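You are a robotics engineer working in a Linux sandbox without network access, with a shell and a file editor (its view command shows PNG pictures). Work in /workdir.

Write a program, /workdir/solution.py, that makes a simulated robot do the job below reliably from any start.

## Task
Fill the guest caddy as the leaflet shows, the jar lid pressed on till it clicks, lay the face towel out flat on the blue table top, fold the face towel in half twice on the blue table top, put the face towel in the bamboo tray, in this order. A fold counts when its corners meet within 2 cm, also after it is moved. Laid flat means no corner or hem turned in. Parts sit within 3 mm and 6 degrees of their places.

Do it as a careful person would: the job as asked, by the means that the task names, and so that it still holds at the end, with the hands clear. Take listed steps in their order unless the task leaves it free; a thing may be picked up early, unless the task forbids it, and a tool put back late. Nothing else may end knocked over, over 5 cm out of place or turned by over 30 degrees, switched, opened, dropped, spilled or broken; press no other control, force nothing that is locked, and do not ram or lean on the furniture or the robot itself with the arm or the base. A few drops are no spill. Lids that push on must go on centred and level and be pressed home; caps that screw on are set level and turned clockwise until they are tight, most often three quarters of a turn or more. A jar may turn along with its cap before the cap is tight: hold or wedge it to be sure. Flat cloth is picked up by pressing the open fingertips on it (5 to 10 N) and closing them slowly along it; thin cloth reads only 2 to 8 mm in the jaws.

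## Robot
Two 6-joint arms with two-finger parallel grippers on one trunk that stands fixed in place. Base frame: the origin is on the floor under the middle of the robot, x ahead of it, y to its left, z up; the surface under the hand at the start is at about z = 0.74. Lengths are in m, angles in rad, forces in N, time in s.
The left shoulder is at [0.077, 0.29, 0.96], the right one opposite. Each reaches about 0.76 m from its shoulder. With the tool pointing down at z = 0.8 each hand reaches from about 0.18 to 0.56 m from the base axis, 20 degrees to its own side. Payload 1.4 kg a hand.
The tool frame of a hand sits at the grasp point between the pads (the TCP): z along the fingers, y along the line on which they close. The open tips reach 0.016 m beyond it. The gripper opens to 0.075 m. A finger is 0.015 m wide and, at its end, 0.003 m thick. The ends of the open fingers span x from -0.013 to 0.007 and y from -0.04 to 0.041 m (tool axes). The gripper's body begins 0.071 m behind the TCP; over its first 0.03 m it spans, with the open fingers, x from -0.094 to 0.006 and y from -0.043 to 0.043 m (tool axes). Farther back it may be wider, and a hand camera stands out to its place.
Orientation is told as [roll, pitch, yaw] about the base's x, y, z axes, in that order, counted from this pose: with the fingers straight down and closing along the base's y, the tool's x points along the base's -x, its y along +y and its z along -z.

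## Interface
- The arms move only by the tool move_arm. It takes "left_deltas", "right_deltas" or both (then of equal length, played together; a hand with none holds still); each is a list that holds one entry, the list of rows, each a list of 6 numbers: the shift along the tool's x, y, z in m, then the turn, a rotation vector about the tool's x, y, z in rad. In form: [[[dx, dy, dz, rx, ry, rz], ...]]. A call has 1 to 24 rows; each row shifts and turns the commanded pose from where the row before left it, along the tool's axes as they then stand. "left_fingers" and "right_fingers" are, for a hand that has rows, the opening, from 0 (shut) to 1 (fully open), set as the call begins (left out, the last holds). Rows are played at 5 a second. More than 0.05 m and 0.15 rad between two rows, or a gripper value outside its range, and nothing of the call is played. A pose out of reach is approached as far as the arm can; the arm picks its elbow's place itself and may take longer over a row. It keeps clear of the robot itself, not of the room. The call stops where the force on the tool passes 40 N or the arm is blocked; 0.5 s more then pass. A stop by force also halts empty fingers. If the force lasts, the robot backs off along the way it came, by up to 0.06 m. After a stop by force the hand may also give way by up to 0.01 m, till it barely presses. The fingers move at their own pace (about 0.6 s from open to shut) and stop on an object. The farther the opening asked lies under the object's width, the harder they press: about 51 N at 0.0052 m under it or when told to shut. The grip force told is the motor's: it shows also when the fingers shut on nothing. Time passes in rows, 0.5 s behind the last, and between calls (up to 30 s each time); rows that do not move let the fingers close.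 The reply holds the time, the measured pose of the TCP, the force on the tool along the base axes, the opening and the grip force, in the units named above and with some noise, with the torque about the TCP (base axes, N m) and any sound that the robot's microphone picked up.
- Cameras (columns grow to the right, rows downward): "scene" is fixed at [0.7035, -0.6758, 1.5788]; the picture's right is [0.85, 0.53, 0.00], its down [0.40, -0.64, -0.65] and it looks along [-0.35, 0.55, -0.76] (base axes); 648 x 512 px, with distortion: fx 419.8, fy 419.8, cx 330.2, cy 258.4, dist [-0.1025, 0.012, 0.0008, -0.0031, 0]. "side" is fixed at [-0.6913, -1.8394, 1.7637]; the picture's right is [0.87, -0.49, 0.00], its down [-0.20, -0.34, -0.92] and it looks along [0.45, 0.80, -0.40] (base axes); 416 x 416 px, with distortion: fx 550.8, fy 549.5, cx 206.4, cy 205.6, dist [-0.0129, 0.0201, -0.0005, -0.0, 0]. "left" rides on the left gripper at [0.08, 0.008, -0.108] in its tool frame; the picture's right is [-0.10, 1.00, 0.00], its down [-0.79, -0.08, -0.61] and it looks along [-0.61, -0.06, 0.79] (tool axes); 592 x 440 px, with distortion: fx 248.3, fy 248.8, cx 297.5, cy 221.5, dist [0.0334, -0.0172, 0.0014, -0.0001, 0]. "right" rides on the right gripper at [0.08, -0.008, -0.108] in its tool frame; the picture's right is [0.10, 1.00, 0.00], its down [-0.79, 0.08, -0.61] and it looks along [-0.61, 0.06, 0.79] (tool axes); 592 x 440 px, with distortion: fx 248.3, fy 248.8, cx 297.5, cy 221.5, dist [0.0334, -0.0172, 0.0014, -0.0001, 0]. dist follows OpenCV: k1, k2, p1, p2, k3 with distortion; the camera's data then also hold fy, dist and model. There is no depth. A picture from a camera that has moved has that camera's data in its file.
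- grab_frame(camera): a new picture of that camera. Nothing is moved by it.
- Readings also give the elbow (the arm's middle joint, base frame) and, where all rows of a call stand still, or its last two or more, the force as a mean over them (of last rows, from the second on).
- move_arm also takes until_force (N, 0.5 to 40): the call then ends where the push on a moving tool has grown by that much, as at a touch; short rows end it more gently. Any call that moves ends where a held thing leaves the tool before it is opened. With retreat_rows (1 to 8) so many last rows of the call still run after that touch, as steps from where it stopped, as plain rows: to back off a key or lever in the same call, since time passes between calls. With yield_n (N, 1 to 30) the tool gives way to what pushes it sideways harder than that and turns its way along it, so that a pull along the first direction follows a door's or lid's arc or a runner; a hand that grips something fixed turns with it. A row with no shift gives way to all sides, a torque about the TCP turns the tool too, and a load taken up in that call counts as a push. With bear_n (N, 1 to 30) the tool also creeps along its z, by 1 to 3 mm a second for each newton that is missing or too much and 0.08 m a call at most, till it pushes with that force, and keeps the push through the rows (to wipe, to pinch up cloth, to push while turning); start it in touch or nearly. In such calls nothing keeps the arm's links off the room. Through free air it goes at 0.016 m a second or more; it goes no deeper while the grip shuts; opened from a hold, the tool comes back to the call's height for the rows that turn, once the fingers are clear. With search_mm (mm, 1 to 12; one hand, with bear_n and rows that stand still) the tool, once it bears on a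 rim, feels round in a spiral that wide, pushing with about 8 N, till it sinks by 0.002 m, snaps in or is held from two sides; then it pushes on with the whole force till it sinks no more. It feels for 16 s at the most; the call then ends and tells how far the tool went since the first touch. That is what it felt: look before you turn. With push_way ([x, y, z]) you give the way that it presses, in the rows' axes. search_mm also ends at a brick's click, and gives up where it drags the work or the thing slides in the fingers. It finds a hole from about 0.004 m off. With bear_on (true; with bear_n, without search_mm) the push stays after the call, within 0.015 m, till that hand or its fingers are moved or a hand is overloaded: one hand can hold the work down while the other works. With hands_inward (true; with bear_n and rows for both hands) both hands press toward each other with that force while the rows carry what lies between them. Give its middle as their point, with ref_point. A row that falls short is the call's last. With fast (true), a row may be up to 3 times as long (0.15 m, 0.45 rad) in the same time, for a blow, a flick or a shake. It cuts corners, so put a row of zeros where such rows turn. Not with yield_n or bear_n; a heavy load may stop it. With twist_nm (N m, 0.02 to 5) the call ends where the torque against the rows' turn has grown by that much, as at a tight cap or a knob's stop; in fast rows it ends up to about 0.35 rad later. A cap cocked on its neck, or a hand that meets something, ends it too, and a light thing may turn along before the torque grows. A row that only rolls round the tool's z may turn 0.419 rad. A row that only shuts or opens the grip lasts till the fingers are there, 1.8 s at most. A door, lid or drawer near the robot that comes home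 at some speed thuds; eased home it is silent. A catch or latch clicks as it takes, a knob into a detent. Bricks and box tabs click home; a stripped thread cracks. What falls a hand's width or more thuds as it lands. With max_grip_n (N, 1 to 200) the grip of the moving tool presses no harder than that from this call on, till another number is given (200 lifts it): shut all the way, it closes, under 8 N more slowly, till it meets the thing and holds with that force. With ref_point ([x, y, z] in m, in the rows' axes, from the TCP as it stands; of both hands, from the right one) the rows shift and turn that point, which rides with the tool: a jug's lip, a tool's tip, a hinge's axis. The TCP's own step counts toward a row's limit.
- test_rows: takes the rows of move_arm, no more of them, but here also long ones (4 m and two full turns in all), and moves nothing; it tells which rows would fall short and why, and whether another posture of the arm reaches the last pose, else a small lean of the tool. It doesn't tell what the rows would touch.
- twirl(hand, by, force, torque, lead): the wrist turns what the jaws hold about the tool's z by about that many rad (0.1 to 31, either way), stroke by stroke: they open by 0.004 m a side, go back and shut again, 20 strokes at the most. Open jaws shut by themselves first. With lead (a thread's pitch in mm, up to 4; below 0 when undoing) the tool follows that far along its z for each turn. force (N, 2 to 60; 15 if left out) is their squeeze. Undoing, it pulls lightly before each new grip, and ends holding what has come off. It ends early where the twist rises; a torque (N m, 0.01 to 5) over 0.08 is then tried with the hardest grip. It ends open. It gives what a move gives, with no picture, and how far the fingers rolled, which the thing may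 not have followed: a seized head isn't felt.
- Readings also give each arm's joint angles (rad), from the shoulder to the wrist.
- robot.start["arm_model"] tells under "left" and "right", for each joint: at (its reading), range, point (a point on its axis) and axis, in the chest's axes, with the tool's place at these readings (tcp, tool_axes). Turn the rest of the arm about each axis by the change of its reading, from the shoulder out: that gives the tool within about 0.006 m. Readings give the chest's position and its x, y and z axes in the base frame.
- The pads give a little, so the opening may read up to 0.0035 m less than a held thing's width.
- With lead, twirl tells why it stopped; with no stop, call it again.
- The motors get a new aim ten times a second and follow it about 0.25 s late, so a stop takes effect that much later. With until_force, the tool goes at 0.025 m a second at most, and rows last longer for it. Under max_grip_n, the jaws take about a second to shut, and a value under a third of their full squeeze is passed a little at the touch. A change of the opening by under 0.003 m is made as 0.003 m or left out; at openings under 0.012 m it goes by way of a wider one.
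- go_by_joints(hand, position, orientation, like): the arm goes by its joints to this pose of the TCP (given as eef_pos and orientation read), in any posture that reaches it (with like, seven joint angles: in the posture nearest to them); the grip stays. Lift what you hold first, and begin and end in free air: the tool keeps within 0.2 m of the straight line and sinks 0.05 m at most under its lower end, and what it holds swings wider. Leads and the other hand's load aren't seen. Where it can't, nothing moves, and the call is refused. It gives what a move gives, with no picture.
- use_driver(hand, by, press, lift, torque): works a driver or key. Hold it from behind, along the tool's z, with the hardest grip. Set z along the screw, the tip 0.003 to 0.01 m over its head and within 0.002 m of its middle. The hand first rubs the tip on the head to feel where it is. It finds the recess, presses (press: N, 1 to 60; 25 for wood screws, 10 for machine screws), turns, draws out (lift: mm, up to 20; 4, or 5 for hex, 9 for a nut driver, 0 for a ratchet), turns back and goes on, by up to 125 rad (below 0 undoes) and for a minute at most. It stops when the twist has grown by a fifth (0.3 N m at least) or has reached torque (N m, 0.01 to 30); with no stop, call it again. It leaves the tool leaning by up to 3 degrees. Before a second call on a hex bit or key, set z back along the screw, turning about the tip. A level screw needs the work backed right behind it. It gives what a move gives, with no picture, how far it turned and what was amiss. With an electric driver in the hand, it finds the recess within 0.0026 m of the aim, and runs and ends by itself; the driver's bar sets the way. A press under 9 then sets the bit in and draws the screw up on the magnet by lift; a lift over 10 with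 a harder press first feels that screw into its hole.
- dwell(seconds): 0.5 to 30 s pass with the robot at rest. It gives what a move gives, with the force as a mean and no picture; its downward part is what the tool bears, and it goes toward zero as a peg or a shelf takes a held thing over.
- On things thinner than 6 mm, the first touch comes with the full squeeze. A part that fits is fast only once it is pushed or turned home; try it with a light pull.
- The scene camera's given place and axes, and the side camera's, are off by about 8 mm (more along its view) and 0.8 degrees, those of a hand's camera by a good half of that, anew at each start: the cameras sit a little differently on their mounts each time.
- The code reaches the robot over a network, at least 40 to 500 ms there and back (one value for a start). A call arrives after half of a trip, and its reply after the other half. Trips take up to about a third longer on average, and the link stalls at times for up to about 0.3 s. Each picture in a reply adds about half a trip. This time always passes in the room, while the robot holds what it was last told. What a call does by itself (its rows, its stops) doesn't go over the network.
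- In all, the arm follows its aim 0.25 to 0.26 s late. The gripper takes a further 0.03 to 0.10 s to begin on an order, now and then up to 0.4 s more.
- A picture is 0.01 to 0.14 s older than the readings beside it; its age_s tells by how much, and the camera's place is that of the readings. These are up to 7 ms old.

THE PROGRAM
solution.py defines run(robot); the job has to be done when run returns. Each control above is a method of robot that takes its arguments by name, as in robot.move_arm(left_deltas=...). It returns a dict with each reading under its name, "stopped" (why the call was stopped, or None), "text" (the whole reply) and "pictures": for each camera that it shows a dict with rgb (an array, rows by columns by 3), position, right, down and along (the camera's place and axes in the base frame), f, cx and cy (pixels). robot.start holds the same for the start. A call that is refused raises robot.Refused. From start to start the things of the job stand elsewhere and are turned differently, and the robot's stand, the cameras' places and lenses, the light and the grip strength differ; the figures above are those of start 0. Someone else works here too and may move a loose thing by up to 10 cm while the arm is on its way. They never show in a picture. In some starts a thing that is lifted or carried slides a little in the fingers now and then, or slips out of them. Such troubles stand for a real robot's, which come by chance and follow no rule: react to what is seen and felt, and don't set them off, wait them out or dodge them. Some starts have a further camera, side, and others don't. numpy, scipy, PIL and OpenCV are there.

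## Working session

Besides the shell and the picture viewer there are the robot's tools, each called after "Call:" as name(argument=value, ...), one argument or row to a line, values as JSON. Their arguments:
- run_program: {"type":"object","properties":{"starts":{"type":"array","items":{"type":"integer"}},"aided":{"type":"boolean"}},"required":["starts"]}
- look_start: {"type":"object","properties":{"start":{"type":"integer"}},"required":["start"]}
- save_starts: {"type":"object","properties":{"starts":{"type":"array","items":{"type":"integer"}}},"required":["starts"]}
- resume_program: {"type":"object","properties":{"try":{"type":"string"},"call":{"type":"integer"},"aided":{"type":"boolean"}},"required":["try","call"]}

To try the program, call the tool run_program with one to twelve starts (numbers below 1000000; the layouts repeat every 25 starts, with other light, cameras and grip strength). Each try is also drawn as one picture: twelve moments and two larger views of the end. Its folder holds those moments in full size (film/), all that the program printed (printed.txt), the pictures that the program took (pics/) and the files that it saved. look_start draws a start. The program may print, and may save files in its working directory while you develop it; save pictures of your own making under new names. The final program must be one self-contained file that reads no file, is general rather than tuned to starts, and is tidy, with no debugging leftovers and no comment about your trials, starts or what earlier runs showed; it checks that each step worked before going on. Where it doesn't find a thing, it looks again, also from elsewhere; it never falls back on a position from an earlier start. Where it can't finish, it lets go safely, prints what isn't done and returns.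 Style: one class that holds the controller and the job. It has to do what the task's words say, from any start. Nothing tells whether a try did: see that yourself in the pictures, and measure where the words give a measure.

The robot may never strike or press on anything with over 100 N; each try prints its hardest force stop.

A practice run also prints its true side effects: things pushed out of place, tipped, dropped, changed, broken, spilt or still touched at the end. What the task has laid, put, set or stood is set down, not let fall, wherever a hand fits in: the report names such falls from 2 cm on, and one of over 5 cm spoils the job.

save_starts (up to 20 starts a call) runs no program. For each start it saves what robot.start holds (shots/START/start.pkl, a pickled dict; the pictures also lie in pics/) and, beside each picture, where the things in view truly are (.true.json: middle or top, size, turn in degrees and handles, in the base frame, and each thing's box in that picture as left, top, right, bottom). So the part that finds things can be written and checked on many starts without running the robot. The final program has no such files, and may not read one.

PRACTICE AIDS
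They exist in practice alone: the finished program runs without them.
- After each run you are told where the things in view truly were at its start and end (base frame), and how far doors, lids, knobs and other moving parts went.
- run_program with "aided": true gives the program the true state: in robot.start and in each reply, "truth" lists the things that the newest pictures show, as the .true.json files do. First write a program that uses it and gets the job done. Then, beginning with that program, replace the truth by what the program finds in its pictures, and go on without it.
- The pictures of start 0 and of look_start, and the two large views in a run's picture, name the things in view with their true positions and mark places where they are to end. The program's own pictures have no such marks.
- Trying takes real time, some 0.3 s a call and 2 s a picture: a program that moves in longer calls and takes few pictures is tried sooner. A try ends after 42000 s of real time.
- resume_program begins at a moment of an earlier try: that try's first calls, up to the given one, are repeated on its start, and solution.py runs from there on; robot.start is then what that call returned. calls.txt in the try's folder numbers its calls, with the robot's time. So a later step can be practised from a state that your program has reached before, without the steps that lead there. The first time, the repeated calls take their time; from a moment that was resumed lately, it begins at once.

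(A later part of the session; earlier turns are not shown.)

Call:
run_program(
  starts=[2,3,5,10,18,19,20,22,24,37,42,48],
  aided=true,
)

```text
start 2: the program ran to its end; ended at 205 s after 144 calls; force stops 0; side effects: none; picture: runs/050_start2/film.png
truly, at the start (base frame, m): tooth mug middle [0.492, 0.484, 0.782], turned -43.0 degrees; balm jar middle [0.349, 0.382, 0.767], turned -72.0 degrees; soap dish middle [0.384, 0.295, 0.753], turned 149.0 degrees; lotion bottle middle [0.488, 0.018, 0.784], turned -7.0 degrees; guest soap middle [0.346, 0.171, 0.751], turned 63.0 degrees; jar lid middle [0.356, 0.457, 0.747], turned -54.0 degrees; face towel middle [0.47, -0.12, 0.761], its own corners [[0.51, -0.006, 0.743], [0.52, -0.154, 0.743], [0.529, -0.207, 0.745], [0.334, -0.073, 0.748]], 34% lying open; blue table top top [0.63, -0.02, 0.74], turned -90.0 degrees; bamboo tray top [0.455, -0.37, 0.745], turned -90.0 degrees; guest caddy middle [0.53, 0.29, 0.751], turned -90.0 degrees; bamboo tray middle [0.455, -0.37, 0.751], turned -90.0 degrees
truly, at the end (base frame, m): tooth mug middle [0.53, 0.383, 0.79], turned -10.0 degrees; balm jar middle [0.53, 0.324, 0.775], turned -120.0 degrees; soap dish middle [0.529, 0.259, 0.761], turned 90.0 degrees; lotion bottle middle [0.529, 0.196, 0.792], turned 14.0 degrees; guest soap middle [0.529, 0.26, 0.775], turned 91.0 degrees; jar lid middle [0.53, 0.324, 0.802], turned -70.0 degrees; face towel middle [0.47, -0.12, 0.761], its own corners [[0.51, -0.006, 0.743], [0.52, -0.154, 0.743], [0.529, -0.207, 0.745], [0.334, -0.073, 0.748]], 34% lying open; blue table top top [0.63, -0.02, 0.74], turned -90.0 degrees; bamboo tray top [0.455, -0.37, 0.745], turned -90.0 degrees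; bamboo tray middle [0.455, -0.37, 0.751], turned -90.0 degrees; guest caddy middle [0.53, 0.29, 0.751], turned -90.0 degrees
The job is done.

start 3: the program ran to its end; ended at 1406 s after 779 calls; force stops 0; side effects: none; picture: runs/050_start3/film.png
truly, at the start (base frame, m): tooth mug middle [0.283, 0.421, 0.782], turned 94.0 degrees; balm jar middle [0.324, 0.348, 0.767], turned 14.0 degrees; soap dish middle [0.31, 0.159, 0.753], turned -7.0 degrees; lotion bottle middle [0.242, 0.086, 0.784], turned -118.0 degrees; guest soap middle [0.23, 0.29, 0.751], turned 10.0 degrees; jar lid middle [0.292, 0.515, 0.747], turned 51.0 degrees; face towel middle [0.388, 0.011, 0.76], its own corners [[0.429, 0.119, 0.743], [0.445, -0.023, 0.743], [0.453, -0.076, 0.749], [0.249, 0.05, 0.748]], 35% lying open; blue table top top [0.53, 0.03, 0.74], turned -90.0 degrees; bamboo tray top [0.355, -0.32, 0.745], turned -90.0 degrees; bamboo tray middle [0.355, -0.32, 0.751], turned -90.0 degrees; guest caddy middle [0.43, 0.34, 0.751], turned -90.0 degrees; leaflet middle [0.617, 0.28, 0.873], turned -95.0 degrees
truly, at the end (base frame, m): tooth mug middle [0.283, 0.421, 0.782], turned 94.0 degrees; balm jar middle [0.315, 0.211, 0.762], turned -9.0 degrees; soap dish middle [0.429, 0.309, 0.761], turned -90.0 degrees; lotion bottle middle [0.242, 0.086, 0.784], turned -118.0 degrees; guest soap middle [0.43, 0.309, 0.775], turned 90.0 degrees; jar lid middle [0.292, 0.515, 0.747], turned 51.0 degrees; face towel middle [0.388, 0.011, 0.76], its own corners [[0.429, 0.119, 0.743], [0.445, -0.023, 0.743], [0.453, -0.076, 0.749], [0.249, 0.05, 0.748]], 35% lying open; blue table top top [0.53, 0.03, 0.74], turned -90.0 degrees; bamboo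 tray top [0.355, -0.32, 0.745], turned -90.0 degrees; bamboo tray middle [0.355, -0.32, 0.751], turned -90.0 degrees; guest caddy middle [0.43, 0.34, 0.751], turned -90.0 degrees; leaflet middle [0.617, 0.28, 0.873], turned -95.0 degrees
Caddy: the soap is not right in its seat
Caddy: stopped in row 4 (left hand): the held thing left the tool; the commanded pose is now the measured one
Caddy: the jar does not stay put
Caddy: the jar does not stay put
Caddy: the jar does not stay put
Caddy: the jar does not stay put
Caddy: the jar does not stay put
Caddy: the jar does not stay put
Caddy: the jar does not stay put
Giving up: the jar is not in its seat.  Not done: put the jar in its place; put the lid in its place; put the bottle in its place; put the mug in its place; fold the towel and put it in the tray

start 5: the program ran to its end; ended at 1204 s after 834 calls; force stops 0; side effects: none; picture: runs/050_start5/film.png
truly, at the start (base frame, m): tooth mug middle [0.503, 0.474, 0.782], turned 108.0 degrees; balm jar middle [0.437, 0.261, 0.767], turned 117.0 degrees; soap dish middle [0.465, 0.056, 0.753], turned 84.0 degrees; lotion bottle middle [0.424, 0.136, 0.784], turned 97.0 degrees; guest soap middle [0.595, 0.512, 0.751], turned 34.0 degrees; jar lid middle [0.36, 0.222, 0.747], turned -13.0 degrees; face towel middle [0.608, -0.051, 0.761], its own corners [[0.676, 0.053, 0.743], [0.651, -0.096, 0.743], [0.648, -0.149, 0.746], [0.486, 0.02, 0.748]], 33% lying open; blue table top top [0.68, -0.02, 0.74], turned -90.0 degrees; bamboo tray top [0.505, -0.37, 0.745], turned -90.0 degrees; bamboo tray middle [0.505, -0.37, 0.751], turned -90.0 degrees
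truly, at the end (base frame, m): tooth mug middle [0.432, 0.375, 0.782], turned 130.0 degrees; balm jar middle [0.437, 0.261, 0.767], turned 117.0 degrees; soap dish middle [0.612, 0.258, 0.773], turned 90.0 degrees; lotion bottle middle [0.424, 0.136, 0.784], turned 97.0 degrees; guest soap middle [0.581, 0.259, 0.785], turned 91.0 degrees; jar lid middle [0.36, 0.222, 0.747], turned -13.0 degrees; face towel middle [0.608, -0.051, 0.761], its own corners [[0.676, 0.053, 0.743], [0.651, -0.096, 0.743], [0.648, -0.149, 0.746], [0.486, 0.02, 0.748]], 33% lying open; blue table top top [0.68, -0.02, 0.74], turned -90.0 degrees; bamboo tray top [0.505, -0.37, 0.745], turned -90.0 degrees; bamboo tray middle [0.505, -0.37, 0.751], turned -90.0 degrees; guest caddy middle [0.582, 0.29, 0.751], turned -90.0 degrees
Caddy: no room to take the soap
Caddy: the left hand cannot reach [0.583 0.267 0.795]
Caddy: the soap does not go into its seat
Caddy: the soap does not go into its seat
Caddy: the soap does not go into its seat
Caddy: the soap is not right in its seat
Caddy: the soap does not stay put
Giving up: the soap is not in its seat.  Not done: put the soap in its place; put the jar in its place; put the lid in its place; put the bottle in its place; put the mug in its place; fold the towel and put it in the tray

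start 10: the program ran to its end; ended at 220 s after 114 calls; force stops 0; side effects: none; picture: runs/050_start10/film.png
truly, at the start (base frame, m): tooth mug middle [0.355, 0.37, 0.782], turned 178.0 degrees; balm jar middle [0.309, 0.036, 0.767], turned 106.0 degrees; soap dish middle [0.317, 0.124, 0.753], turned -166.0 degrees; lotion bottle middle [0.34, 0.215, 0.784], turned 20.0 degrees; guest soap middle [0.377, 0.513, 0.751], turned 104.0 degrees; jar lid middle [0.276, 0.298, 0.747], turned -11.0 degrees; face towel middle [0.447, -0.08, 0.761], its own corners [[0.53, -0.004, 0.743], [0.474, -0.133, 0.743], [0.46, -0.187, 0.748], [0.354, 0.028, 0.748]], 34% lying open; blue table top top [0.58, -0.02, 0.74], turned -90.0 degrees; bamboo tray top [0.405, -0.37, 0.745], turned -90.0 degrees; guest caddy middle [0.48, 0.29, 0.751], turned -90.0 degrees; leaflet middle [0.679, 0.33, 0.873], turned -94.0 degrees; bamboo tray middle [0.405, -0.37, 0.751], turned -90.0 degrees
truly, at the end (base frame, m): tooth mug middle [0.355, 0.37, 0.782], turned 178.0 degrees; balm jar middle [0.309, 0.036, 0.767], turned 106.0 degrees; soap dish middle [0.317, 0.124, 0.753], turned -166.0 degrees; lotion bottle middle [0.337, 0.201, 0.784], turned 17.0 degrees; guest soap middle [0.377, 0.513, 0.751], turned 104.0 degrees; jar lid middle [0.272, 0.468, 0.747], turned -7.0 degrees; face towel middle [0.447, -0.08, 0.761], its own corners [[0.53, -0.004, 0.743], [0.474, -0.133, 0.743], [0.46, -0.187, 0.748], [0.354, 0.028, 0.748]], 34% lying open; blue table top top [0.58, -0.02, 0.74], turned -90.0 degrees; bamboo tray top [0.405, -0.37, 0.745], turned -90.0 degrees; bamboo tray middle [0.405, -0.37, 0.751], turned -90.0 degrees; guest caddy middle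 [0.48, 0.29, 0.751], turned -90.0 degrees; leaflet middle [0.679, 0.33, 0.873], turned -94.0 degrees
Caddy: no room to take the dish
Giving up: the dish is not in its seat.  Not done: put the dish in its place; put the soap in its place; put the jar in its place; put the lid in its place; put the bottle in its place; put the mug in its place; fold the towel and put it in the tray

start 18: the program ran to its end; ended at 256 s after 163 calls; force stops 0; side effects: none; picture: runs/050_start18/film.png
truly, at the start (base frame, m): tooth mug middle [0.337, 0.38, 0.782], turned -12.0 degrees; balm jar middle [0.302, 0.181, 0.767], turned 73.0 degrees; soap dish middle [0.267, -0.04, 0.753], turned -130.0 degrees; lotion bottle middle [0.365, -0.004, 0.784], turned -22.0 degrees; guest soap middle [0.193, 0.207, 0.751], turned 4.0 degrees; jar lid middle [0.263, 0.327, 0.747], turned -3.0 degrees; face towel middle [0.497, -0.147, 0.761], its own corners [[0.545, -0.034, 0.743], [0.545, -0.183, 0.743], [0.549, -0.239, 0.745], [0.368, -0.09, 0.748]], 33% lying open; blue table top top [0.53, -0.12, 0.74], turned -90.0 degrees; bamboo tray top [0.355, -0.47, 0.745], turned -90.0 degrees; guest caddy middle [0.43, 0.19, 0.751], turned -90.0 degrees; bamboo tray middle [0.355, -0.47, 0.751], turned -90.0 degrees; leaflet middle [0.689, 0.23, 0.873], turned -82.0 degrees
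truly, at the end (base frame, m): tooth mug middle [0.429, 0.284, 0.79], turned -53.0 degrees; balm jar middle [0.429, 0.225, 0.775], turned 66.0 degrees; soap dish middle [0.429, 0.159, 0.761], turned -90.0 degrees; lotion bottle middle [0.429, 0.095, 0.792], turned -18.0 degrees; guest soap middle [0.43, 0.158, 0.775], turned 90.0 degrees; jar lid middle [0.429, 0.225, 0.802], turned 80.0 degrees; face towel middle [0.497, -0.147, 0.761], its own corners [[0.545, -0.034, 0.743], [0.545, -0.183, 0.743], [0.549, -0.239, 0.745], [0.368, -0.09, 0.748]], 33% lying open; bamboo tray top [0.355, -0.47, 0.745], turned -90.0 degrees; bamboo tray middle [0.355, -0.47, 0.751], turned -90.0 degrees; guest caddy middle [0.43, 0.19, 0.751], turned -90.0 degrees
Caddy: the lid is not between the fingers
The job is done.

start 19: the program ran to its end; ended at 408 s after 234 calls; force stops 0; side effects: none; picture: runs/050_start19/film.png
truly, at the start (base frame, m): tooth mug middle [0.393, 0.108, 0.782], turned -100.0 degrees; balm jar middle [0.497, -0.1, 0.767], turned -79.0 degrees; soap dish middle [0.46, 0.018, 0.753], turned -122.0 degrees; lotion bottle middle [0.432, -0.077, 0.784], turned 73.0 degrees; guest soap middle [0.36, 0.19, 0.751], turned 4.0 degrees; jar lid middle [0.371, 0.323, 0.747], turned 70.0 degrees; face towel middle [0.562, -0.273, 0.76], its own corners [[0.584, -0.156, 0.743], [0.615, -0.299, 0.743], [0.628, -0.35, 0.747], [0.421, -0.234, 0.747]], 34% lying open; blue table top top [0.68, -0.17, 0.74], turned -90.0 degrees; bamboo tray top [0.505, -0.52, 0.745], turned -90.0 degrees; bamboo tray middle [0.505, -0.52, 0.751], turned -90.0 degrees; guest caddy middle [0.58, 0.14, 0.751], turned -90.0 degrees
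truly, at the end (base frame, m): tooth mug middle [0.355, 0.068, 0.782], turned -99.0 degrees; balm jar middle [0.497, -0.1, 0.767], turned -79.0 degrees; soap dish middle [0.579, 0.109, 0.768], turned -90.0 degrees; lotion bottle middle [0.432, -0.077, 0.784], turned 73.0 degrees; guest soap middle [0.074, 0.182, 0.057], turned -32.0 degrees; jar lid middle [0.371, 0.323, 0.747], turned 70.0 degrees; face towel middle [0.562, -0.273, 0.76], its own corners [[0.584, -0.156, 0.743], [0.615, -0.299, 0.743], [0.628, -0.35, 0.747], [0.421, -0.234, 0.747]], 34% lying open; blue table top top [0.68, -0.17, 0.74], turned -90.0 degrees; bamboo tray top [0.505, -0.52, 0.745], turned -90.0 degrees; bamboo tray middle [0.505, -0.52, 0.751], turned -90.0 degrees
Caddy: stopped in row 6 (left hand): the held thing left the tool; the commanded pose is now the measured one
Caddy: stopped in row 5 (left hand): the held thing left the tool; the commanded pose is now the measured one
Caddy: cannot find the soap
Caddy: cannot find the soap
Caddy: cannot find the soap
Caddy: cannot find the soap
Caddy: cannot find the soap
Caddy: cannot find the soap
Giving up: the soap is not in its seat.  Not done: put the soap in its place; put the jar in its place; put the lid in its place; put the bottle in its place; put the mug in its place; fold the towel and put it in the tray

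start 20: the program ran to its end; ended at 258 s after 176 calls; force stops 0; side effects: none; picture: runs/050_start20/film.png
truly, at the start (base frame, m): tooth mug middle [0.396, 0.48, 0.782], turned 78.0 degrees; balm jar middle [0.297, 0.269, 0.767], turned -46.0 degrees; soap dish middle [0.277, 0.061, 0.753], turned 148.0 degrees; lotion bottle middle [0.303, 0.159, 0.784], turned -59.0 degrees; guest soap middle [0.235, 0.339, 0.751], turned 100.0 degrees; jar lid middle [0.274, 0.459, 0.747], turned -105.0 degrees; face towel middle [0.35, -0.113, 0.761], its own corners [[0.384, 0.002, 0.743], [0.405, -0.148, 0.743], [0.409, -0.201, 0.747], [0.215, -0.067, 0.746]], 34% lying open; blue table top top [0.53, -0.02, 0.74], turned -90.0 degrees; bamboo tray top [0.355, -0.37, 0.745], turned -90.0 degrees; guest caddy middle [0.43, 0.29, 0.751], turned -90.0 degrees; bamboo tray middle [0.355, -0.37, 0.751], turned -90.0 degrees
truly, at the end (base frame, m): tooth mug middle [0.429, 0.384, 0.79], turned 109.0 degrees; balm jar middle [0.429, 0.324, 0.775], turned -83.0 degrees; soap dish middle [0.429, 0.259, 0.761], turned 90.0 degrees; lotion bottle middle [0.429, 0.196, 0.792], turned -45.0 degrees; guest soap middle [0.428, 0.258, 0.775], turned 88.0 degrees; jar lid middle [0.429, 0.324, 0.802], turned -172.0 degrees; face towel middle [0.35, -0.113, 0.761], its own corners [[0.384, 0.002, 0.743], [0.405, -0.148, 0.743], [0.409, -0.201, 0.747], [0.215, -0.067, 0.746]], 34% lying open; blue table top top [0.53, -0.02, 0.74], turned -90.0 degrees; bamboo tray top [0.355, -0.37, 0.745], turned -90.0 degrees; bamboo tray middle [0.355, -0.37, 0.751], turned -90.0 degrees; guest caddy middle [0.43, 0.29, 0.751], turned -90.0 degrees
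Caddy: stopped in row 1 (left hand): the held thing left the tool; the commanded pose is now the measured one
The job is done.

start 22: the program ran to its end; ended at 215 s after 153 calls; force stops 0; side effects: none; picture: runs/050_start22/film.png
truly, at the start (base frame, m): tooth mug middle [0.509, 0.397, 0.782], turned -149.0 degrees; balm jar middle [0.465, 0.228, 0.767], turned -82.0 degrees; soap dish middle [0.382, 0.166, 0.753], turned -118.0 degrees; lotion bottle middle [0.409, -0.054, 0.784], turned -62.0 degrees; guest soap middle [0.451, 0.303, 0.751], turned -56.0 degrees; jar lid middle [0.359, 0.295, 0.747], turned 161.0 degrees; face towel middle [0.512, -0.163, 0.761], its own corners [[0.564, -0.047, 0.743], [0.557, -0.204, 0.743], [0.56, -0.257, 0.744], [0.383, -0.108, 0.749]], 33% lying open; blue table top top [0.68, -0.12, 0.74], turned -90.0 degrees; bamboo tray top [0.505, -0.47, 0.745], turned -90.0 degrees; bamboo tray middle [0.505, -0.47, 0.751], turned -90.0 degrees
truly, at the end (base frame, m): tooth mug middle [0.579, 0.284, 0.79], turned 94.0 degrees; balm jar middle [0.579, 0.224, 0.775], turned -88.0 degrees; soap dish middle [0.58, 0.16, 0.761], turned -90.0 degrees; lotion bottle middle [0.58, 0.096, 0.792], turned -49.0 degrees; guest soap middle [0.58, 0.159, 0.775], turned -92.0 degrees; jar lid middle [0.579, 0.224, 0.802], turned 153.0 degrees; face towel middle [0.512, -0.163, 0.761], its own corners [[0.564, -0.047, 0.743], [0.557, -0.204, 0.743], [0.56, -0.257, 0.744], [0.383, -0.108, 0.749]], 33% lying open; blue table top top [0.68, -0.12, 0.74], turned -90.0 degrees; bamboo tray top [0.505, -0.47, 0.745], turned -90.0 degrees; bamboo tray middle [0.505, -0.47, 0.751], turned -90.0 degrees; guest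 caddy middle [0.58, 0.19, 0.751], turned -90.0 degrees
The job is done.

start 24: the program ran to its end; ended at 504 s after 283 calls; force stops 0; side effects: none; picture: runs/050_start24/film.png
truly, at the start (base frame, m): tooth mug middle [0.432, 0.334, 0.782], turned -23.0 degrees; balm jar middle [0.434, -0.021, 0.767], turned 84.0 degrees; soap dish middle [0.46, 0.108, 0.753], turned -26.0 degrees; lotion bottle middle [0.368, -0.064, 0.784], turned -61.0 degrees; guest soap middle [0.43, 0.415, 0.751], turned 65.0 degrees; jar lid middle [0.456, 0.208, 0.747], turned -148.0 degrees; face towel middle [0.57, -0.198, 0.762], its own corners [[0.581, -0.084, 0.743], [0.625, -0.225, 0.743], [0.641, -0.28, 0.748], [0.435, -0.161, 0.748]], 34% lying open; blue table top top [0.68, -0.12, 0.74], turned -90.0 degrees; bamboo tray top [0.505, -0.47, 0.745], turned -90.0 degrees
truly, at the end (base frame, m): tooth mug middle [0.432, 0.334, 0.782], turned -23.0 degrees; balm jar middle [0.434, -0.021, 0.767], turned 84.0 degrees; soap dish middle [0.543, 0.165, 0.775], turned -89.0 degrees; lotion bottle middle [0.368, -0.064, 0.784], turned -61.0 degrees; guest soap middle [0.543, 0.162, 0.789], turned 90.0 degrees; jar lid middle [0.456, 0.208, 0.747], turned -148.0 degrees; face towel middle [0.57, -0.198, 0.762], its own corners [[0.581, -0.084, 0.743], [0.625, -0.225, 0.743], [0.641, -0.28, 0.748], [0.435, -0.161, 0.748]], 34% lying open; blue table top top [0.68, -0.12, 0.74], turned -90.0 degrees; bamboo tray top [0.505, -0.47, 0.745], turned -90.0 degrees; bamboo tray middle [0.505, -0.47, 0.751], turned -90.0 degrees; guest caddy middle [0.578, 0.19, 0.751], turned -90.0 degrees
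Caddy: the soap is not right in its seat
Caddy: missed the soap
Caddy: the soap does not stay put
Caddy: missed the soap
Caddy: cannot find the soap
Caddy: cannot find the soap
Caddy: cannot find the soap
Caddy: cannot find the soap
Giving up: the soap is not in its seat.  Not done: put the soap in its place; put the jar in its place; put the lid in its place; put the bottle in its place; put the mug in its place; fold the towel and put it in the tray

start 37: the program ran to its end; ended at 248 s after 188 calls; force stops 0; side effects: none; picture: runs/050_start37/film.png
truly, at the start (base frame, m): tooth mug middle [0.352, 0.337, 0.782], turned 45.0 degrees; balm jar middle [0.351, 0.466, 0.767], turned 78.0 degrees; soap dish middle [0.39, 0.111, 0.753], turned -121.0 degrees; lotion bottle middle [0.352, 0.252, 0.784], turned -18.0 degrees; guest soap middle [0.258, 0.302, 0.751], turned -134.0 degrees; jar lid middle [0.4, 0.546, 0.747], turned -27.0 degrees; face towel middle [0.514, -0.058, 0.759], its own corners [[0.514, 0.051, 0.743], [0.569, -0.082, 0.743], [0.575, -0.148, 0.743], [0.378, -0.017, 0.748]], 36% lying open; blue table top top [0.58, 0.03, 0.74], turned -90.0 degrees; bamboo tray top [0.405, -0.32, 0.745], turned -90.0 degrees; guest caddy middle [0.48, 0.34, 0.751], turned -90.0 degrees; bamboo tray middle [0.405, -0.32, 0.751], turned -90.0 degrees
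truly, at the end (base frame, m): tooth mug middle [0.479, 0.434, 0.79], turned 91.0 degrees; balm jar middle [0.479, 0.373, 0.775], turned 32.0 degrees; soap dish middle [0.48, 0.308, 0.761], turned -90.0 degrees; lotion bottle middle [0.479, 0.246, 0.792], turned -13.0 degrees; guest soap middle [0.479, 0.309, 0.775], turned -93.0 degrees; jar lid middle [0.479, 0.373, 0.802], turned -30.0 degrees; face towel middle [0.514, -0.058, 0.759], its own corners [[0.514, 0.051, 0.743], [0.569, -0.082, 0.743], [0.575, -0.148, 0.743], [0.378, -0.017, 0.748]], 36% lying open; blue table top top [0.58, 0.03, 0.74], turned -90.0 degrees; bamboo tray top [0.405, -0.32, 0.745], turned -90.0 degrees; bamboo tray middle [0.405, -0.32, 0.751], turned -90.0 degrees; guest caddy middle [0.48, 0.34, 0.751], turned -90.0 degrees
The job is done.

start 42: the program ran to its end; ended at 1704 s after 990 calls; force stops 0; side effects: none; picture: runs/050_start42/film.png
truly, at the start (base frame, m): tooth mug middle [0.318, 0.429, 0.782], turned 77.0 degrees; balm jar middle [0.219, 0.012, 0.767], turned 111.0 degrees; soap dish middle [0.4, 0.019, 0.753], turned 29.0 degrees; lotion bottle middle [0.276, 0.305, 0.784], turned 39.0 degrees; guest soap middle [0.273, 0.158, 0.751], turned -150.0 degrees; jar lid middle [0.206, 0.251, 0.747], turned 155.0 degrees; face towel middle [0.491, -0.131, 0.761], its own corners [[0.516, -0.013, 0.743], [0.539, -0.163, 0.743], [0.546, -0.219, 0.748], [0.359, -0.08, 0.748]], 33% lying open; blue table top top [0.53, -0.07, 0.74], turned -90.0 degrees; bamboo tray top [0.355, -0.42, 0.745], turned -90.0 degrees; guest caddy middle [0.43, 0.24, 0.751], turned -90.0 degrees; bamboo tray middle [0.355, -0.42, 0.751], turned -90.0 degrees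; leaflet middle [0.617, 0.292, 0.873], turned -96.0 degrees
truly, at the end (base frame, m): tooth mug middle [0.318, 0.429, 0.782], turned 77.0 degrees; balm jar middle [0.429, 0.274, 0.775], turned 180.0 degrees; soap dish middle [0.429, 0.209, 0.761], turned 90.0 degrees; lotion bottle middle [0.276, 0.152, 0.784], turned 26.0 degrees; guest soap middle [0.431, 0.209, 0.775], turned -90.0 degrees; jar lid middle [0.206, 0.251, 0.747], turned 155.0 degrees; face towel middle [0.491, -0.131, 0.761], its own corners [[0.516, -0.013, 0.743], [0.539, -0.163, 0.743], [0.546, -0.219, 0.748], [0.359, -0.08, 0.748]], 33% lying open; blue table top top [0.53, -0.07, 0.74], turned -90.0 degrees; bamboo tray top [0.355, -0.42, 0.745], turned -90.0 degrees; bamboo tray middle [0.355, -0.42, 0.751], turned -90.0 degrees; guest caddy middle [0.43, 0.24, 0.751], turned -90.0 degrees; leaflet middle [0.617, 0.292, 0.873], turned -96.0 degrees
Caddy: the lid does not stay put
Caddy: the lid does not stay put
Caddy: the lid does not stay put
Caddy: the lid does not stay put
Caddy: the lid does not stay put
Caddy: the lid does not stay put
Caddy: the lid does not stay put
Giving up: the lid is not in its seat.  Not done: put the lid in its place; put the bottle in its place; put the mug in its place; fold the towel and put it in the tray

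start 48: the program ran to its end; ended at 348 s after 282 calls; force stops 0; side effects: none; picture: runs/050_start48/film.png
truly, at the start (base frame, m): tooth mug middle [0.376, 0.398, 0.782], turned -104.0 degrees; balm jar middle [0.207, 0.099, 0.767], turned 23.0 degrees; soap dish middle [0.405, -0.006, 0.753], turned -135.0 degrees; lotion bottle middle [0.281, 0.302, 0.784], turned -114.0 degrees; guest soap middle [0.31, 0.192, 0.751], turned 73.0 degrees; jar lid middle [0.282, 0.04, 0.747], turned -13.0 degrees; face towel middle [0.404, -0.139, 0.761], its own corners [[0.449, -0.019, 0.743], [0.454, -0.175, 0.743], [0.46, -0.23, 0.745], [0.272, -0.093, 0.749]], 34% lying open; blue table top top [0.53, -0.12, 0.74], turned -90.0 degrees; bamboo tray top [0.355, -0.47, 0.745], turned -90.0 degrees; guest caddy middle [0.43, 0.19, 0.751], turned -90.0 degrees; bamboo tray middle [0.355, -0.47, 0.751], turned -90.0 degrees; leaflet middle [0.657, 0.205, 0.873], turned -75.0 degrees
truly, at the end (base frame, m): tooth mug middle [0.428, 0.284, 0.79], turned -147.0 degrees; balm jar middle [0.429, 0.224, 0.775], turned 32.0 degrees; soap dish middle [0.429, 0.159, 0.761], turned -90.0 degrees; lotion bottle middle [0.429, 0.096, 0.792], turned -130.0 degrees; guest soap middle [0.428, 0.16, 0.775], turned 90.0 degrees; jar lid middle [0.429, 0.224, 0.802], turned 15.0 degrees; face towel middle [0.404, -0.139, 0.761], its own corners [[0.449, -0.019, 0.743], [0.454, -0.175, 0.743], [0.46, -0.23, 0.745], [0.272, -0.093, 0.749]], 34% lying open; blue table top top [0.53, -0.12, 0.74], turned -90.0 degrees; bamboo tray top [0.355, -0.47, 0.745], turned -90.0 degrees; bamboo tray middle [0.355, -0.47, 0.751], turned -90.0 degrees; guest caddy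 middle [0.43, 0.19, 0.751], turned -90.0 degrees
Caddy: the soap is not right in its seat
Caddy: the jar does not go into its seat
The job is done.
```

```bash
cd /workdir/dev; for s in 3 19 20; do echo "== $s"; grep -n -B7 -A4 "STOP" ../runs/050_start$s/log.txt | grep -v SCENE | cut -c1-210; done
```

```text
== 3
67-[90 124] check_seated DONE soap true rel seat [0.0, 0.5, 0.0] yaw 0 tilt 0 est [0.4, 0.0, 0.0] caddy [-0.5, 3.6, 0.0] 0.3deg
68-[91 125] plan_hold jar 0 {'pitch': 0.0, 'yaw': -0.304, 'put_yaw': -0.395, 'value': 0.013}
69-[93 129] see_part jar 0.70 z0.740
70-[93 129] fit_part jar [-0.7, -0.4, 0.0] share 0.68 n 63 []
71-[94 131] settle tries 0 err [-0.9, 0.4, 1.5] from [-0.9, 0.4, 1.5] 
72-[95 131] fit_part jar [-1.1, -0.9, 0.0] share 0.64 n 70 []
73-[96 134] grip [(0.0433, 23.8)]
74:[97 137] STOP stopped in row 4 (left hand): the held thing left the tool; the commanded pose is now the measured one
75-[97 137] TROUBLE in pick stopped in row 4 (left hand): the held thing left the tool; the commanded pose is now the measured one
77-[99 138] grip [(0.0, 0.0)]
78-[101 141] grip [(0.0544, 0.2)]
== 19
28-[39 64] check_seated DONE dish true rel seat [-1.0, 0.5, 0.0] yaw 0 tilt 11 est [-0.2, -3.4, 0.0] caddy [-0.8, -1.1, 0.0] -0.3deg
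29-[40 65] plan_hold soap 0 {'pitch': 0.45, 'yaw': -1.517, 'put_yaw': -0.005, 'value': 0.01}
30-[42 71] see_part soap 0.91 z0.740
31-[42 71] fit_part soap [1.2, -1.4, 0.0] 0.4deg share 0.94 n 102 ['caddy', 'tray']
32-[45 76] settle tries 2 err [3.4, -1.2, 0.3] from [-1.8, -2.2, 3.4] 
33-[46 76] fit_part soap [0.1, -3.2, 0.0] -0.1deg share 0.89 n 83 []
34-[47 79] grip [(0.0364, 21.5)]
35:[49 82] STOP stopped in row 6 (left hand): the held thing left the tool; the commanded pose is now the measured one
36-[49 82] TEXT heard: thud
37-[49 82] TROUBLE in travel stopped in row 6 (left hand): the held thing left the tool; the commanded pose is now the measured one
39-[51 84] grip [(0.0, 38.6)]
--
45-[65 108] fit_part soap [-0.4, -2.2, 0.0] -0.7deg share 0.87 n 80 ['caddy']
46-[65 108] plan_hold soap 0 {'pitch': 0.45, 'yaw': -0.64, 'put_yaw': -0.005, 'value': 0.011}
47-[67 110] see_part soap 0.73 z0.740
48-[67 110] fit_part soap [-0.1, -2.3, 0.0] -0.7deg share 0.93 n 86 ['caddy', 'tray']
49-[68 112] settle tries 0 err [-1.8, 0.7, 0.6] from [-1.8, 0.7, 0.6] 
50-[69 112] fit_part soap [-0.4, -3.1, 0.0] -0.8deg share 0.95 n 76 ['caddy']
51-[70 115] grip [(0.0364, 22.5)]
52:[72 120] STOP stopped in row 5 (left hand): the held thing left the tool; the commanded pose is now the measured one
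53-[72 120] TEXT heard: thud
54-[72 120] TROUBLE in travel stopped in row 5 (left hand): the held thing left the tool; the commanded pose is now the measured one
56-[74 122] grip [(0.0, 0.0)]
== 20
7-[12 16] find ['caddy [-1.0, 2.1, 0.0] -0.3deg', 'tray [-1.2, -4.4, 0.0] -0.3deg', 'dish [-0.3, -3.3, 0.0] 1.3deg', 'soap [-0.9, 2.2, 0.0] 0.2deg', 'jar [-3.2, 1.0, 0.0]', 'lid [-0.4, 3.7, 0.0]', 'bottle [2.6,
8-[14 24] plan_hold dish 0 {'pitch': 0.0, 'yaw': -2.106, 'put_yaw': -0.006, 'value': 0.012}
9-[16 30] see_part dish 0.77 z0.740
10-[16 30] fit_part dish [-4.3, 2.8, 0.0] -0.2deg share 0.91 n 133 []
11-[17 32] settle tries 0 err [-0.8, 0.8, 1.8] from [-0.8, 0.8, 1.8] 
12-[18 32] fit_part dish [-3.1, 3.9, 0.0] 0.2deg share 0.79 n 116 []
13-[19 34] grip [(0.0516, 25.9)]
14:[21 38] STOP stopped in row 1 (left hand): the held thing left the tool; the commanded pose is now the measured one
15-[21 38] TROUBLE in travel stopped in row 1 (left hand): the held thing left the tool; the commanded pose is now the measured one
17-[23 39] grip [(0.0, 0.0)]
18-[25 42] grip [(0.0616, 0.0)]
```

```bash
cd /workdir/dev; cat > /tmp/t.py <<'E'
import re,glob,numpy as np
R=[]
for f in glob.glob('/workdir/runs/050_start*/log.txt'):
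    for l in open(f):
        m=re.search(r'settle tries (\d+) err \[(.*?)\] from \[(.*?)\]',l)
        if m: R.append([int(m[1]),*eval(m[2]),*eval(m[3]),'true' in l])
R=np.array(R); 
for nm,S in (('held',R[R[:,7]==1]),('pick',R[R[:,7]==0])):
    print(nm,len(S),np.bincount(S[:,0].astype(int)),'end xy',np.percentile(np.hypot(S[:,1],S[:,2]),[50,75,90]).round(1),'z',np.percentile(S[:,3],[10,50,90]),'begin xy',np.percentile(np.hypot(S[:,4],S[:,5]),[50,75,90]).round(1),'z',np.percentile(S[:,6],[10,50,90]))
E
python /tmp/t.py; grep -h LAG ../runs/050*/log.txt; ./lg.sh 050 'goes_home.*False|TROUBLE' 120 | uniq -f2 -c | head -70
```

```text
held 205 [33 37 29 79  0  0  0  0 27] end xy [0.7 1.4 2.3] z [-1.5 -0.1  3. ] begin xy [1.6 2.4 3.3] z [-3.76 -0.2   4.76]
pick 73 [48 17  8] end xy [1.  1.3 1.8] z [-1.4  1.3  3. ] begin xy [1.2 1.9 2.4] z [0.6  2.3  3.58]
[161 252] LAG [-0.4, 0.1, -6.1, 5.6, 0.1, 0.2] [4.2, 14.4, 8.5, 9.4, 7.5, 6.5]
[142 202] LAG [-1.8, -0.6, -3.4, -2.0, -0.9, -1.8] [4.4, 16.9, 10.8, 13.2, 8.7, 7.1]
[174 256] LAG [3.7, -3.2, -2.2, 1.7, -0.4, 2.7] [5.1, 14.7, 9.7, 11.5, 8.8, 8.1]
[151 210] LAG [1.4, 1.5, -7.2, 1.0, -0.1, -1.3] [2.8, 17.4, 8.1, 8.8, 8.7, 6.0]
[186 245] LAG [-2.1, -2.9, -6.0, 2.7, -1.9, -2.1] [2.2, 16.9, 9.9, 10.1, 9.2, 5.5]
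[280 345] LAG [-3.6, -5.7, 9.0, -8.2, -2.9, -4.5] [3.6, 14.5, 9.2, 10.9, 9.4, 7.8]
      1 == 10
      1 [16 26] TROUBLE in pick no room to take the dish
      1 == 18
      1 [97 156] TROUBLE in pick the lid is not between the fingers
      1 == 19
      1 [49 82] TROUBLE in travel stopped in row 6 (left hand): the held thing left the tool; the commanded pose is now the meas
      1 [72 120] TROUBLE in travel stopped in row 5 (left hand): the held thing left the tool; the commanded pose is now the mea
      6 [102 171] TROUBLE in find cannot find the soap
      2 == 2
      1 [21 38] TROUBLE in travel stopped in row 1 (left hand): the held thing left the tool; the commanded pose is now the meas
      1 == 22
      1 [140 199] goes_home mug False
      1 == 24
      1 [61 92] TROUBLE in check_seated the soap is not right in its seat
      1 [71 103] TROUBLE in pick missed the soap
      1 [127 212] TROUBLE in pick the soap does not stay put
      1 [173 301] TROUBLE in pick missed the soap
      4 [203 355] TROUBLE in find cannot find the soap
      1 == 3
      1 [70 100] TROUBLE in check_seated the soap is not right in its seat
      1 [97 137] TROUBLE in pick stopped in row 4 (left hand): the held thing left the tool; the commanded pose is now the measu
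      7 [225 373] TROUBLE in pick the jar does not stay put
      1 == 37
      1 [82 113] goes_home soap False
      1 == 42
      7 [196 308] TROUBLE in pick the lid does not stay put
      1 == 48
      1 [60 81] TROUBLE in check_seated the soap is not right in its seat
      6 [98 129] goes_home jar False
      1 [157 191] TROUBLE in insert the jar does not go into its seat
      1 [187 232] goes_home jar False
      1 [243 302] goes_home bottle False
      1 == 5
      1 [40 60] TROUBLE in pick no room to take the soap
      4 [111 186] goes_home soap False
      1 [300 531] TROUBLE in go the left hand cannot reach [0.583 0.267 0.795]
      6 [336 589] goes_home soap False
      1 [432 695] TROUBLE in insert the soap does not go into its seat
      6 [466 743] goes_home soap False
      1 [560 848] TROUBLE in insert the soap does not go into its seat
      6 [594 896] goes_home soap False
      1 [693 1006] TROUBLE in insert the soap does not go into its seat
      3 [728 1054] goes_home soap False
      1 [788 1121] TROUBLE in check_seated the soap is not right in its seat
      1 [832 1200] TROUBLE in pick the soap does not stay put
```

```bash
cd /workdir/dev; f(){ echo "== $1"; awk -F'[][ ]' -v a=$2 -v b=$3 '$2>=a && $2<=b' ../runs/050_start$1/log.txt | grep -v -E "SCENE|see_part" | sed -e 's/true rel seat/T/; s/est rel seat/E/; s/share/sh/' | cut -c1-175; }; f 24 40 75; f 5 85 135
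```

```text
== 24
[40 61] go press 4.0 err [-1.7, -0.5, -2.5] F [1.  0.1 6. ] T [-1.0, -0.5, 0.0] yaw 0 tilt 0
[41 62] goes_home dish True
[42 63] grip [(0.0615, 0.1)]
[44 65] fit_part dish [0.4, -1.3, 0.0] -0.8deg sh 0.99 n 105 ['caddy']
[44 65] check_seated DONE dish T [-1.0, -0.5, 0.0] yaw 0 tilt 0 est [-0.3, -0.6, 0.0] caddy [-0.1, -1.2, 0.0] -0.5deg
[45 67] plan_hold soap 0 {'pitch': 0.7, 'yaw': -0.393, 'put_yaw': -0.008, 'value': 0.006}
[47 71] fit_part soap [2.1, 0.8, 0.0] -0.9deg sh 0.93 n 99 ['caddy']
[48 73] settle tries 0 err [0.5, -0.2, 3.0] from [0.5, -0.2, 3.0] 
[49 73] fit_part soap [0.1, 1.6, 0.0] -0.9deg sh 0.71 n 75 ['caddy']
[50 76] grip [(0.036, 23.4)]
[53 83] see_held soap twist [2.3, 28.3, 5.5] [-1.6, 0.2, -0.9] sh 0.87 n 60 ['caddy'] E [-0.0, 0.1, 27.2] T [-2.0, 0.5, 27.0] yaw 0 tilt 1
[54 84] settle tries 0 err [-0.6, 0.2, -0.1] from [-0.6, 0.2, -0.1] T [-2.0, 1.5, 19.0] yaw 0 tilt 1
[55 84] see_held soap twist [1.7, 1.8, -4.4] [-0.0, 0.0, 0.1] sh 0.90 n 60 ['caddy'] E [0.5, 0.9, 18.1] T [-2.0, 1.5, 19.0] yaw 0 tilt 1
[57 87] settle tries 1 err [0.1, -0.4, -0.9] from [-1.1, 1.3, -1.6] T [-2.0, 0.5, 13.0] yaw 0 tilt 1
[58 88] settle tries 0 err [-0.2, 0.6, -0.2] from [-0.2, 0.6, -0.2] T [-2.0, 0.5, 3.0] yaw 0 tilt 1
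[58 88] goes_home soap True
[59 90] grip [(0.0471, 0.0)]
[61 92] fit_part soap [0.2, -0.8, 0.0] -0.9deg sh 0.99 n 76 ['caddy']
[61 92] TROUBLE in check_seated the soap is not right in its seat
[63 94] plan_hold soap 0 {'pitch': 0.45, 'yaw': -0.016, 'put_yaw': -0.01, 'value': 0.011}
[67 98] fit_part soap [0.5, -0.5, 0.0] -1.1deg sh 1.00 n 78 ['caddy']
[69 101] settle tries 1 err [0.5, -0.1, -0.6] from [2.5, -0.6, 4.5] 
[70 101] fit_part soap [0.1, -0.7, 0.0] -1.3deg sh 0.91 n 70 ['caddy']
[71 103] grip [(0.0513, 21.8)]
[71 103] TROUBLE in pick missed the soap
[73 105] grip [(0.0513, 22.2)]
[75 108] grip [(0.0513, 22.2)]
== 5
[97 169] settle tries 3 err [0.8, 0.5, 3.6] from [1.0, 3.1, 5.5] T [-2.0, 4.5, 22.0] yaw 0 tilt 3
[98 169] see_held soap twist [0.7, -2.0, 0.1] [-0.2, -0.1, 0.2] sh 0.90 n 70 [] E [0.2, 1.3, 21.8] T [-2.0, 4.5, 22.0] yaw 0 tilt 3
[102 174] settle tries 3 err [1.1, 0.2, 5.9] from [1.1, 1.4, 8.1] T [-2.0, 4.5, 22.0] yaw 1 tilt 2
[111 186] settle tries 8 err [1.9, -2.2, 3.6] from [1.9, 0.7, 17.6] T [-1.0, 1.5, 10.0] yaw 1 tilt 11
[111 186] goes_home soap False
[114 188] see_held soap twist [-1.2, 195.8, 18.0] [1.0, 0.3, -1.7] sh 0.77 n 63 [] E [2.0, 1.9, 32.7] T [-1.0, 4.5, 28.0] yaw 1 tilt 11
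[124 208] see_held soap twist [-3.1, 6.1, 6.7] [0.2, 0.3, -0.9] sh 0.74 n 67 [] E [-1.6, 0.7, 22.9] T [-4.0, 6.5, 22.0] yaw 2 tilt 1
[134 229] see_held soap twist [-0.7, -3.6, 0.4] [-0.1, 0.0, 0.2] sh 0.76 n 65 [] E [-6.7, -0.7, 22.6] T [-8.0, 4.5, 22.0] yaw 2 tilt 1
```

```bash
cd /workdir/dev; f(){ echo "== $1"; awk -F'[][ ]' -v a=$2 -v b=$3 '$2>=a && $2<=b' ../runs/050_start$1/log.txt | grep -v -E "SCENE|see_part" | sed -e 's/true rel seat/T/; s/est rel seat/E/; s/share/sh/' | cut -c1-175; }; f 48 44 60; f 48 85 112; f 3 55 70; f 19 28 39
```

```text
== 48
[44 63] fit_part soap [-0.0, 0.0, 0.0] 0.5deg sh 0.89 n 83 []
[45 66] grip [(0.0364, 21.1)]
[48 69] see_held soap twist [1.9, 16.3, 2.6] [1.3, -0.0, 0.2] sh 0.90 n 61 ['caddy'] E [-0.7, -1.3, 23.2] T [-2.0, -1.5, 24.0] yaw -1 tilt 0
[52 74] settle tries 3 err [-2.4, 0.8, -2.5] from [1.3, -0.1, 0.7] T [-4.0, 1.5, 16.0] yaw 0 tilt 0
[53 74] see_held soap twist [0.0, 5.0, -1.9] [0.2, -0.0, -0.2] sh 0.90 n 69 ['caddy'] E [-2.9, 1.0, 15.4] T [-4.0, 1.5, 16.0] yaw 0 tilt 0
[56 78] settle tries 2 err [0.5, 0.3, 0.6] from [1.7, -1.0, 0.8] T [0.0, 0.5, 16.0] yaw 0 tilt 1
[57 79] settle tries 0 err [-0.9, 0.3, 0.3] from [-0.9, 0.3, 0.3] T [-2.0, 0.5, 5.0] yaw 0 tilt 1
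[57 79] goes_home soap True
[58 80] grip [(0.0474, 0.0)]
[60 81] fit_part soap [-0.6, -0.5, 0.0] 0.0deg sh 0.97 n 75 ['caddy']
[60 81] TROUBLE in check_seated the soap is not right in its seat
== 48
[85 110] fit_part jar [-2.4, -2.5, 0.0] sh 0.76 n 70 []
[86 112] grip [(0.0428, 20.9)]
[89 118] see_held jar twist [-3.2, -52.0, -7.6] [-0.2, 0.1, -1.0] sh 0.75 n 61 ['caddy'] E [0.9, 4.5, 27.9] T [0.0, 3.5, 29.0] yaw 10 tilt 1
[91 121] settle tries 1 err [-0.5, -0.1, -0.8] from [0.7, 0.6, -3.2] T [-1.0, -2.5, 20.0] yaw 10 tilt 4
[92 121] see_held jar twist [-5.9, -15.3, -13.8] [-1.6, 1.0, 0.3] sh 0.81 n 63 ['caddy'] E [-0.9, 0.1, 20.8] T [-1.0, -2.5, 20.0] yaw 10 tilt 4
[95 124] settle tries 2 err [0.6, -0.0, 0.0] from [2.4, -0.2, 1.0] T [1.0, -2.5, 18.0] yaw 10 tilt 5
[96 126] go press 4.0 err [-1.1, 0.1, 8.6] F [-0.1  0.7  7.7] T [-1.0, -1.5, 10.0] yaw 11 tilt 5
[97 128] go press 9.0 err [-0.4, 0.5, -0.1] F [-0.1 -0.2  9. ] T [-1.0, -1.5, 10.0] yaw 11 tilt 5
[98 129] goes_home jar False
[101 131] see_held jar twist [-4.0, -4.6, -9.8] [-0.5, 0.3, 0.1] sh 0.83 n 62 ['caddy'] E [0.2, 1.5, 28.1] T [0.0, -0.5, 28.0] yaw 10 tilt 5
[104 134] settle tries 2 err [-0.1, -0.2, -0.1] from [2.0, 1.0, 0.7] T [0.0, -2.5, 23.0] yaw 10 tilt 5
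[105 134] see_held jar twist [-4.0, -21.3, -8.4] [-1.2, 0.5, -0.5] sh 0.85 n 61 ['caddy'] E [0.7, 1.0, 22.7] T [0.0, -2.5, 23.0] yaw 10 tilt 5
[109 139] settle tries 3 err [-0.3, 0.3, -0.5] from [-1.5, 0.1, -1.3] T [-1.0, -3.5, 18.0] yaw 10 tilt 6
[110 142] go press 4.0 err [-1.0, 0.5, 8.1] F [1.2 1.3 5.9] T [-2.0, -3.5, 9.0] yaw 10 tilt 7
[111 143] go press 9.0 err [-0.3, 0.7, -0.6] F [2.8 0.1 8.4] T [-2.0, -3.5, 9.0] yaw 10 tilt 7
[112 144] goes_home jar False
== 3
[55 82] grip [(0.0554, 21.4)]
[58 87] see_held soap twist [-3.8, 43.5, 2.1] [0.4, -0.5, 2.9] sh 0.77 n 68 ['caddy'] E [-0.4, -1.9, 23.3] T [-1.0, -1.5, 26.0] yaw 0 tilt 1
[62 92] settle tries 3 err [2.0, 1.1, 1.3] from [-2.1, 1.0, -3.0] T [2.0, 0.5, 22.0] yaw 0 tilt 2
[63 92] see_held soap twist [-3.0, 41.3, 3.2] [0.1, -0.2, 0.3] sh 0.82 n 71 ['caddy'] E [2.6, 0.3, 19.0] T [2.0, 0.5, 22.0] yaw 0 tilt 2
[66 96] settle tries 2 err [-0.4, 0.1, -0.7] from [-1.1, 1.1, -1.0] T [-1.0, -0.5, 14.0] yaw 1 tilt 6
[67 97] settle tries 0 err [0.2, 0.0, -0.2] from [0.2, 0.0, -0.2] T [-1.0, -0.5, 4.0] yaw 1 tilt 6
[67 97] goes_home soap True
[68 98] grip [(0.0665, 0.0)]
[70 100] fit_part soap [-0.4, 2.2, 0.0] 0.6deg sh 0.84 n 59 ['caddy']
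[70 100] TROUBLE in check_seated the soap is not right in its seat
== 19
[30 52] settle tries 3 err [-1.9, 0.5, -1.7] from [-1.0, -2.2, -0.6] T [-3.0, -0.5, 19.0] yaw 0 tilt 1
[31 52] see_held dish twist [-0.5, 4.6, 1.7] [0.0, -0.0, 0.2] sh 0.93 n 94 ['caddy'] E [-2.4, -0.0, 19.2] T [-3.0, -0.5, 19.0] yaw 0 tilt 1
[34 56] settle tries 2 err [0.4, -0.2, -0.4] from [-3.1, 0.2, -4.8] T [0.0, -0.5, 18.0] yaw 0 tilt 0
[35 58] go press 4.0 err [0.9, -0.4, 3.9] F [-4.6  1.6  6.6] T [-1.0, 0.5, 0.0] yaw 0 tilt 11
[36 59] goes_home dish True
[37 62] grip [(0.0184, 0.1)]
[39 64] fit_part dish [-0.2, -5.1, 0.0] 6.2deg sh 0.67 n 47 ['caddy']
[39 64] check_seated DONE dish T [-1.0, 0.5, 0.0] yaw 0 tilt 11 est [-0.2, -3.4, 0.0] caddy [-0.8, -1.1, 0.0] -0.3deg
```

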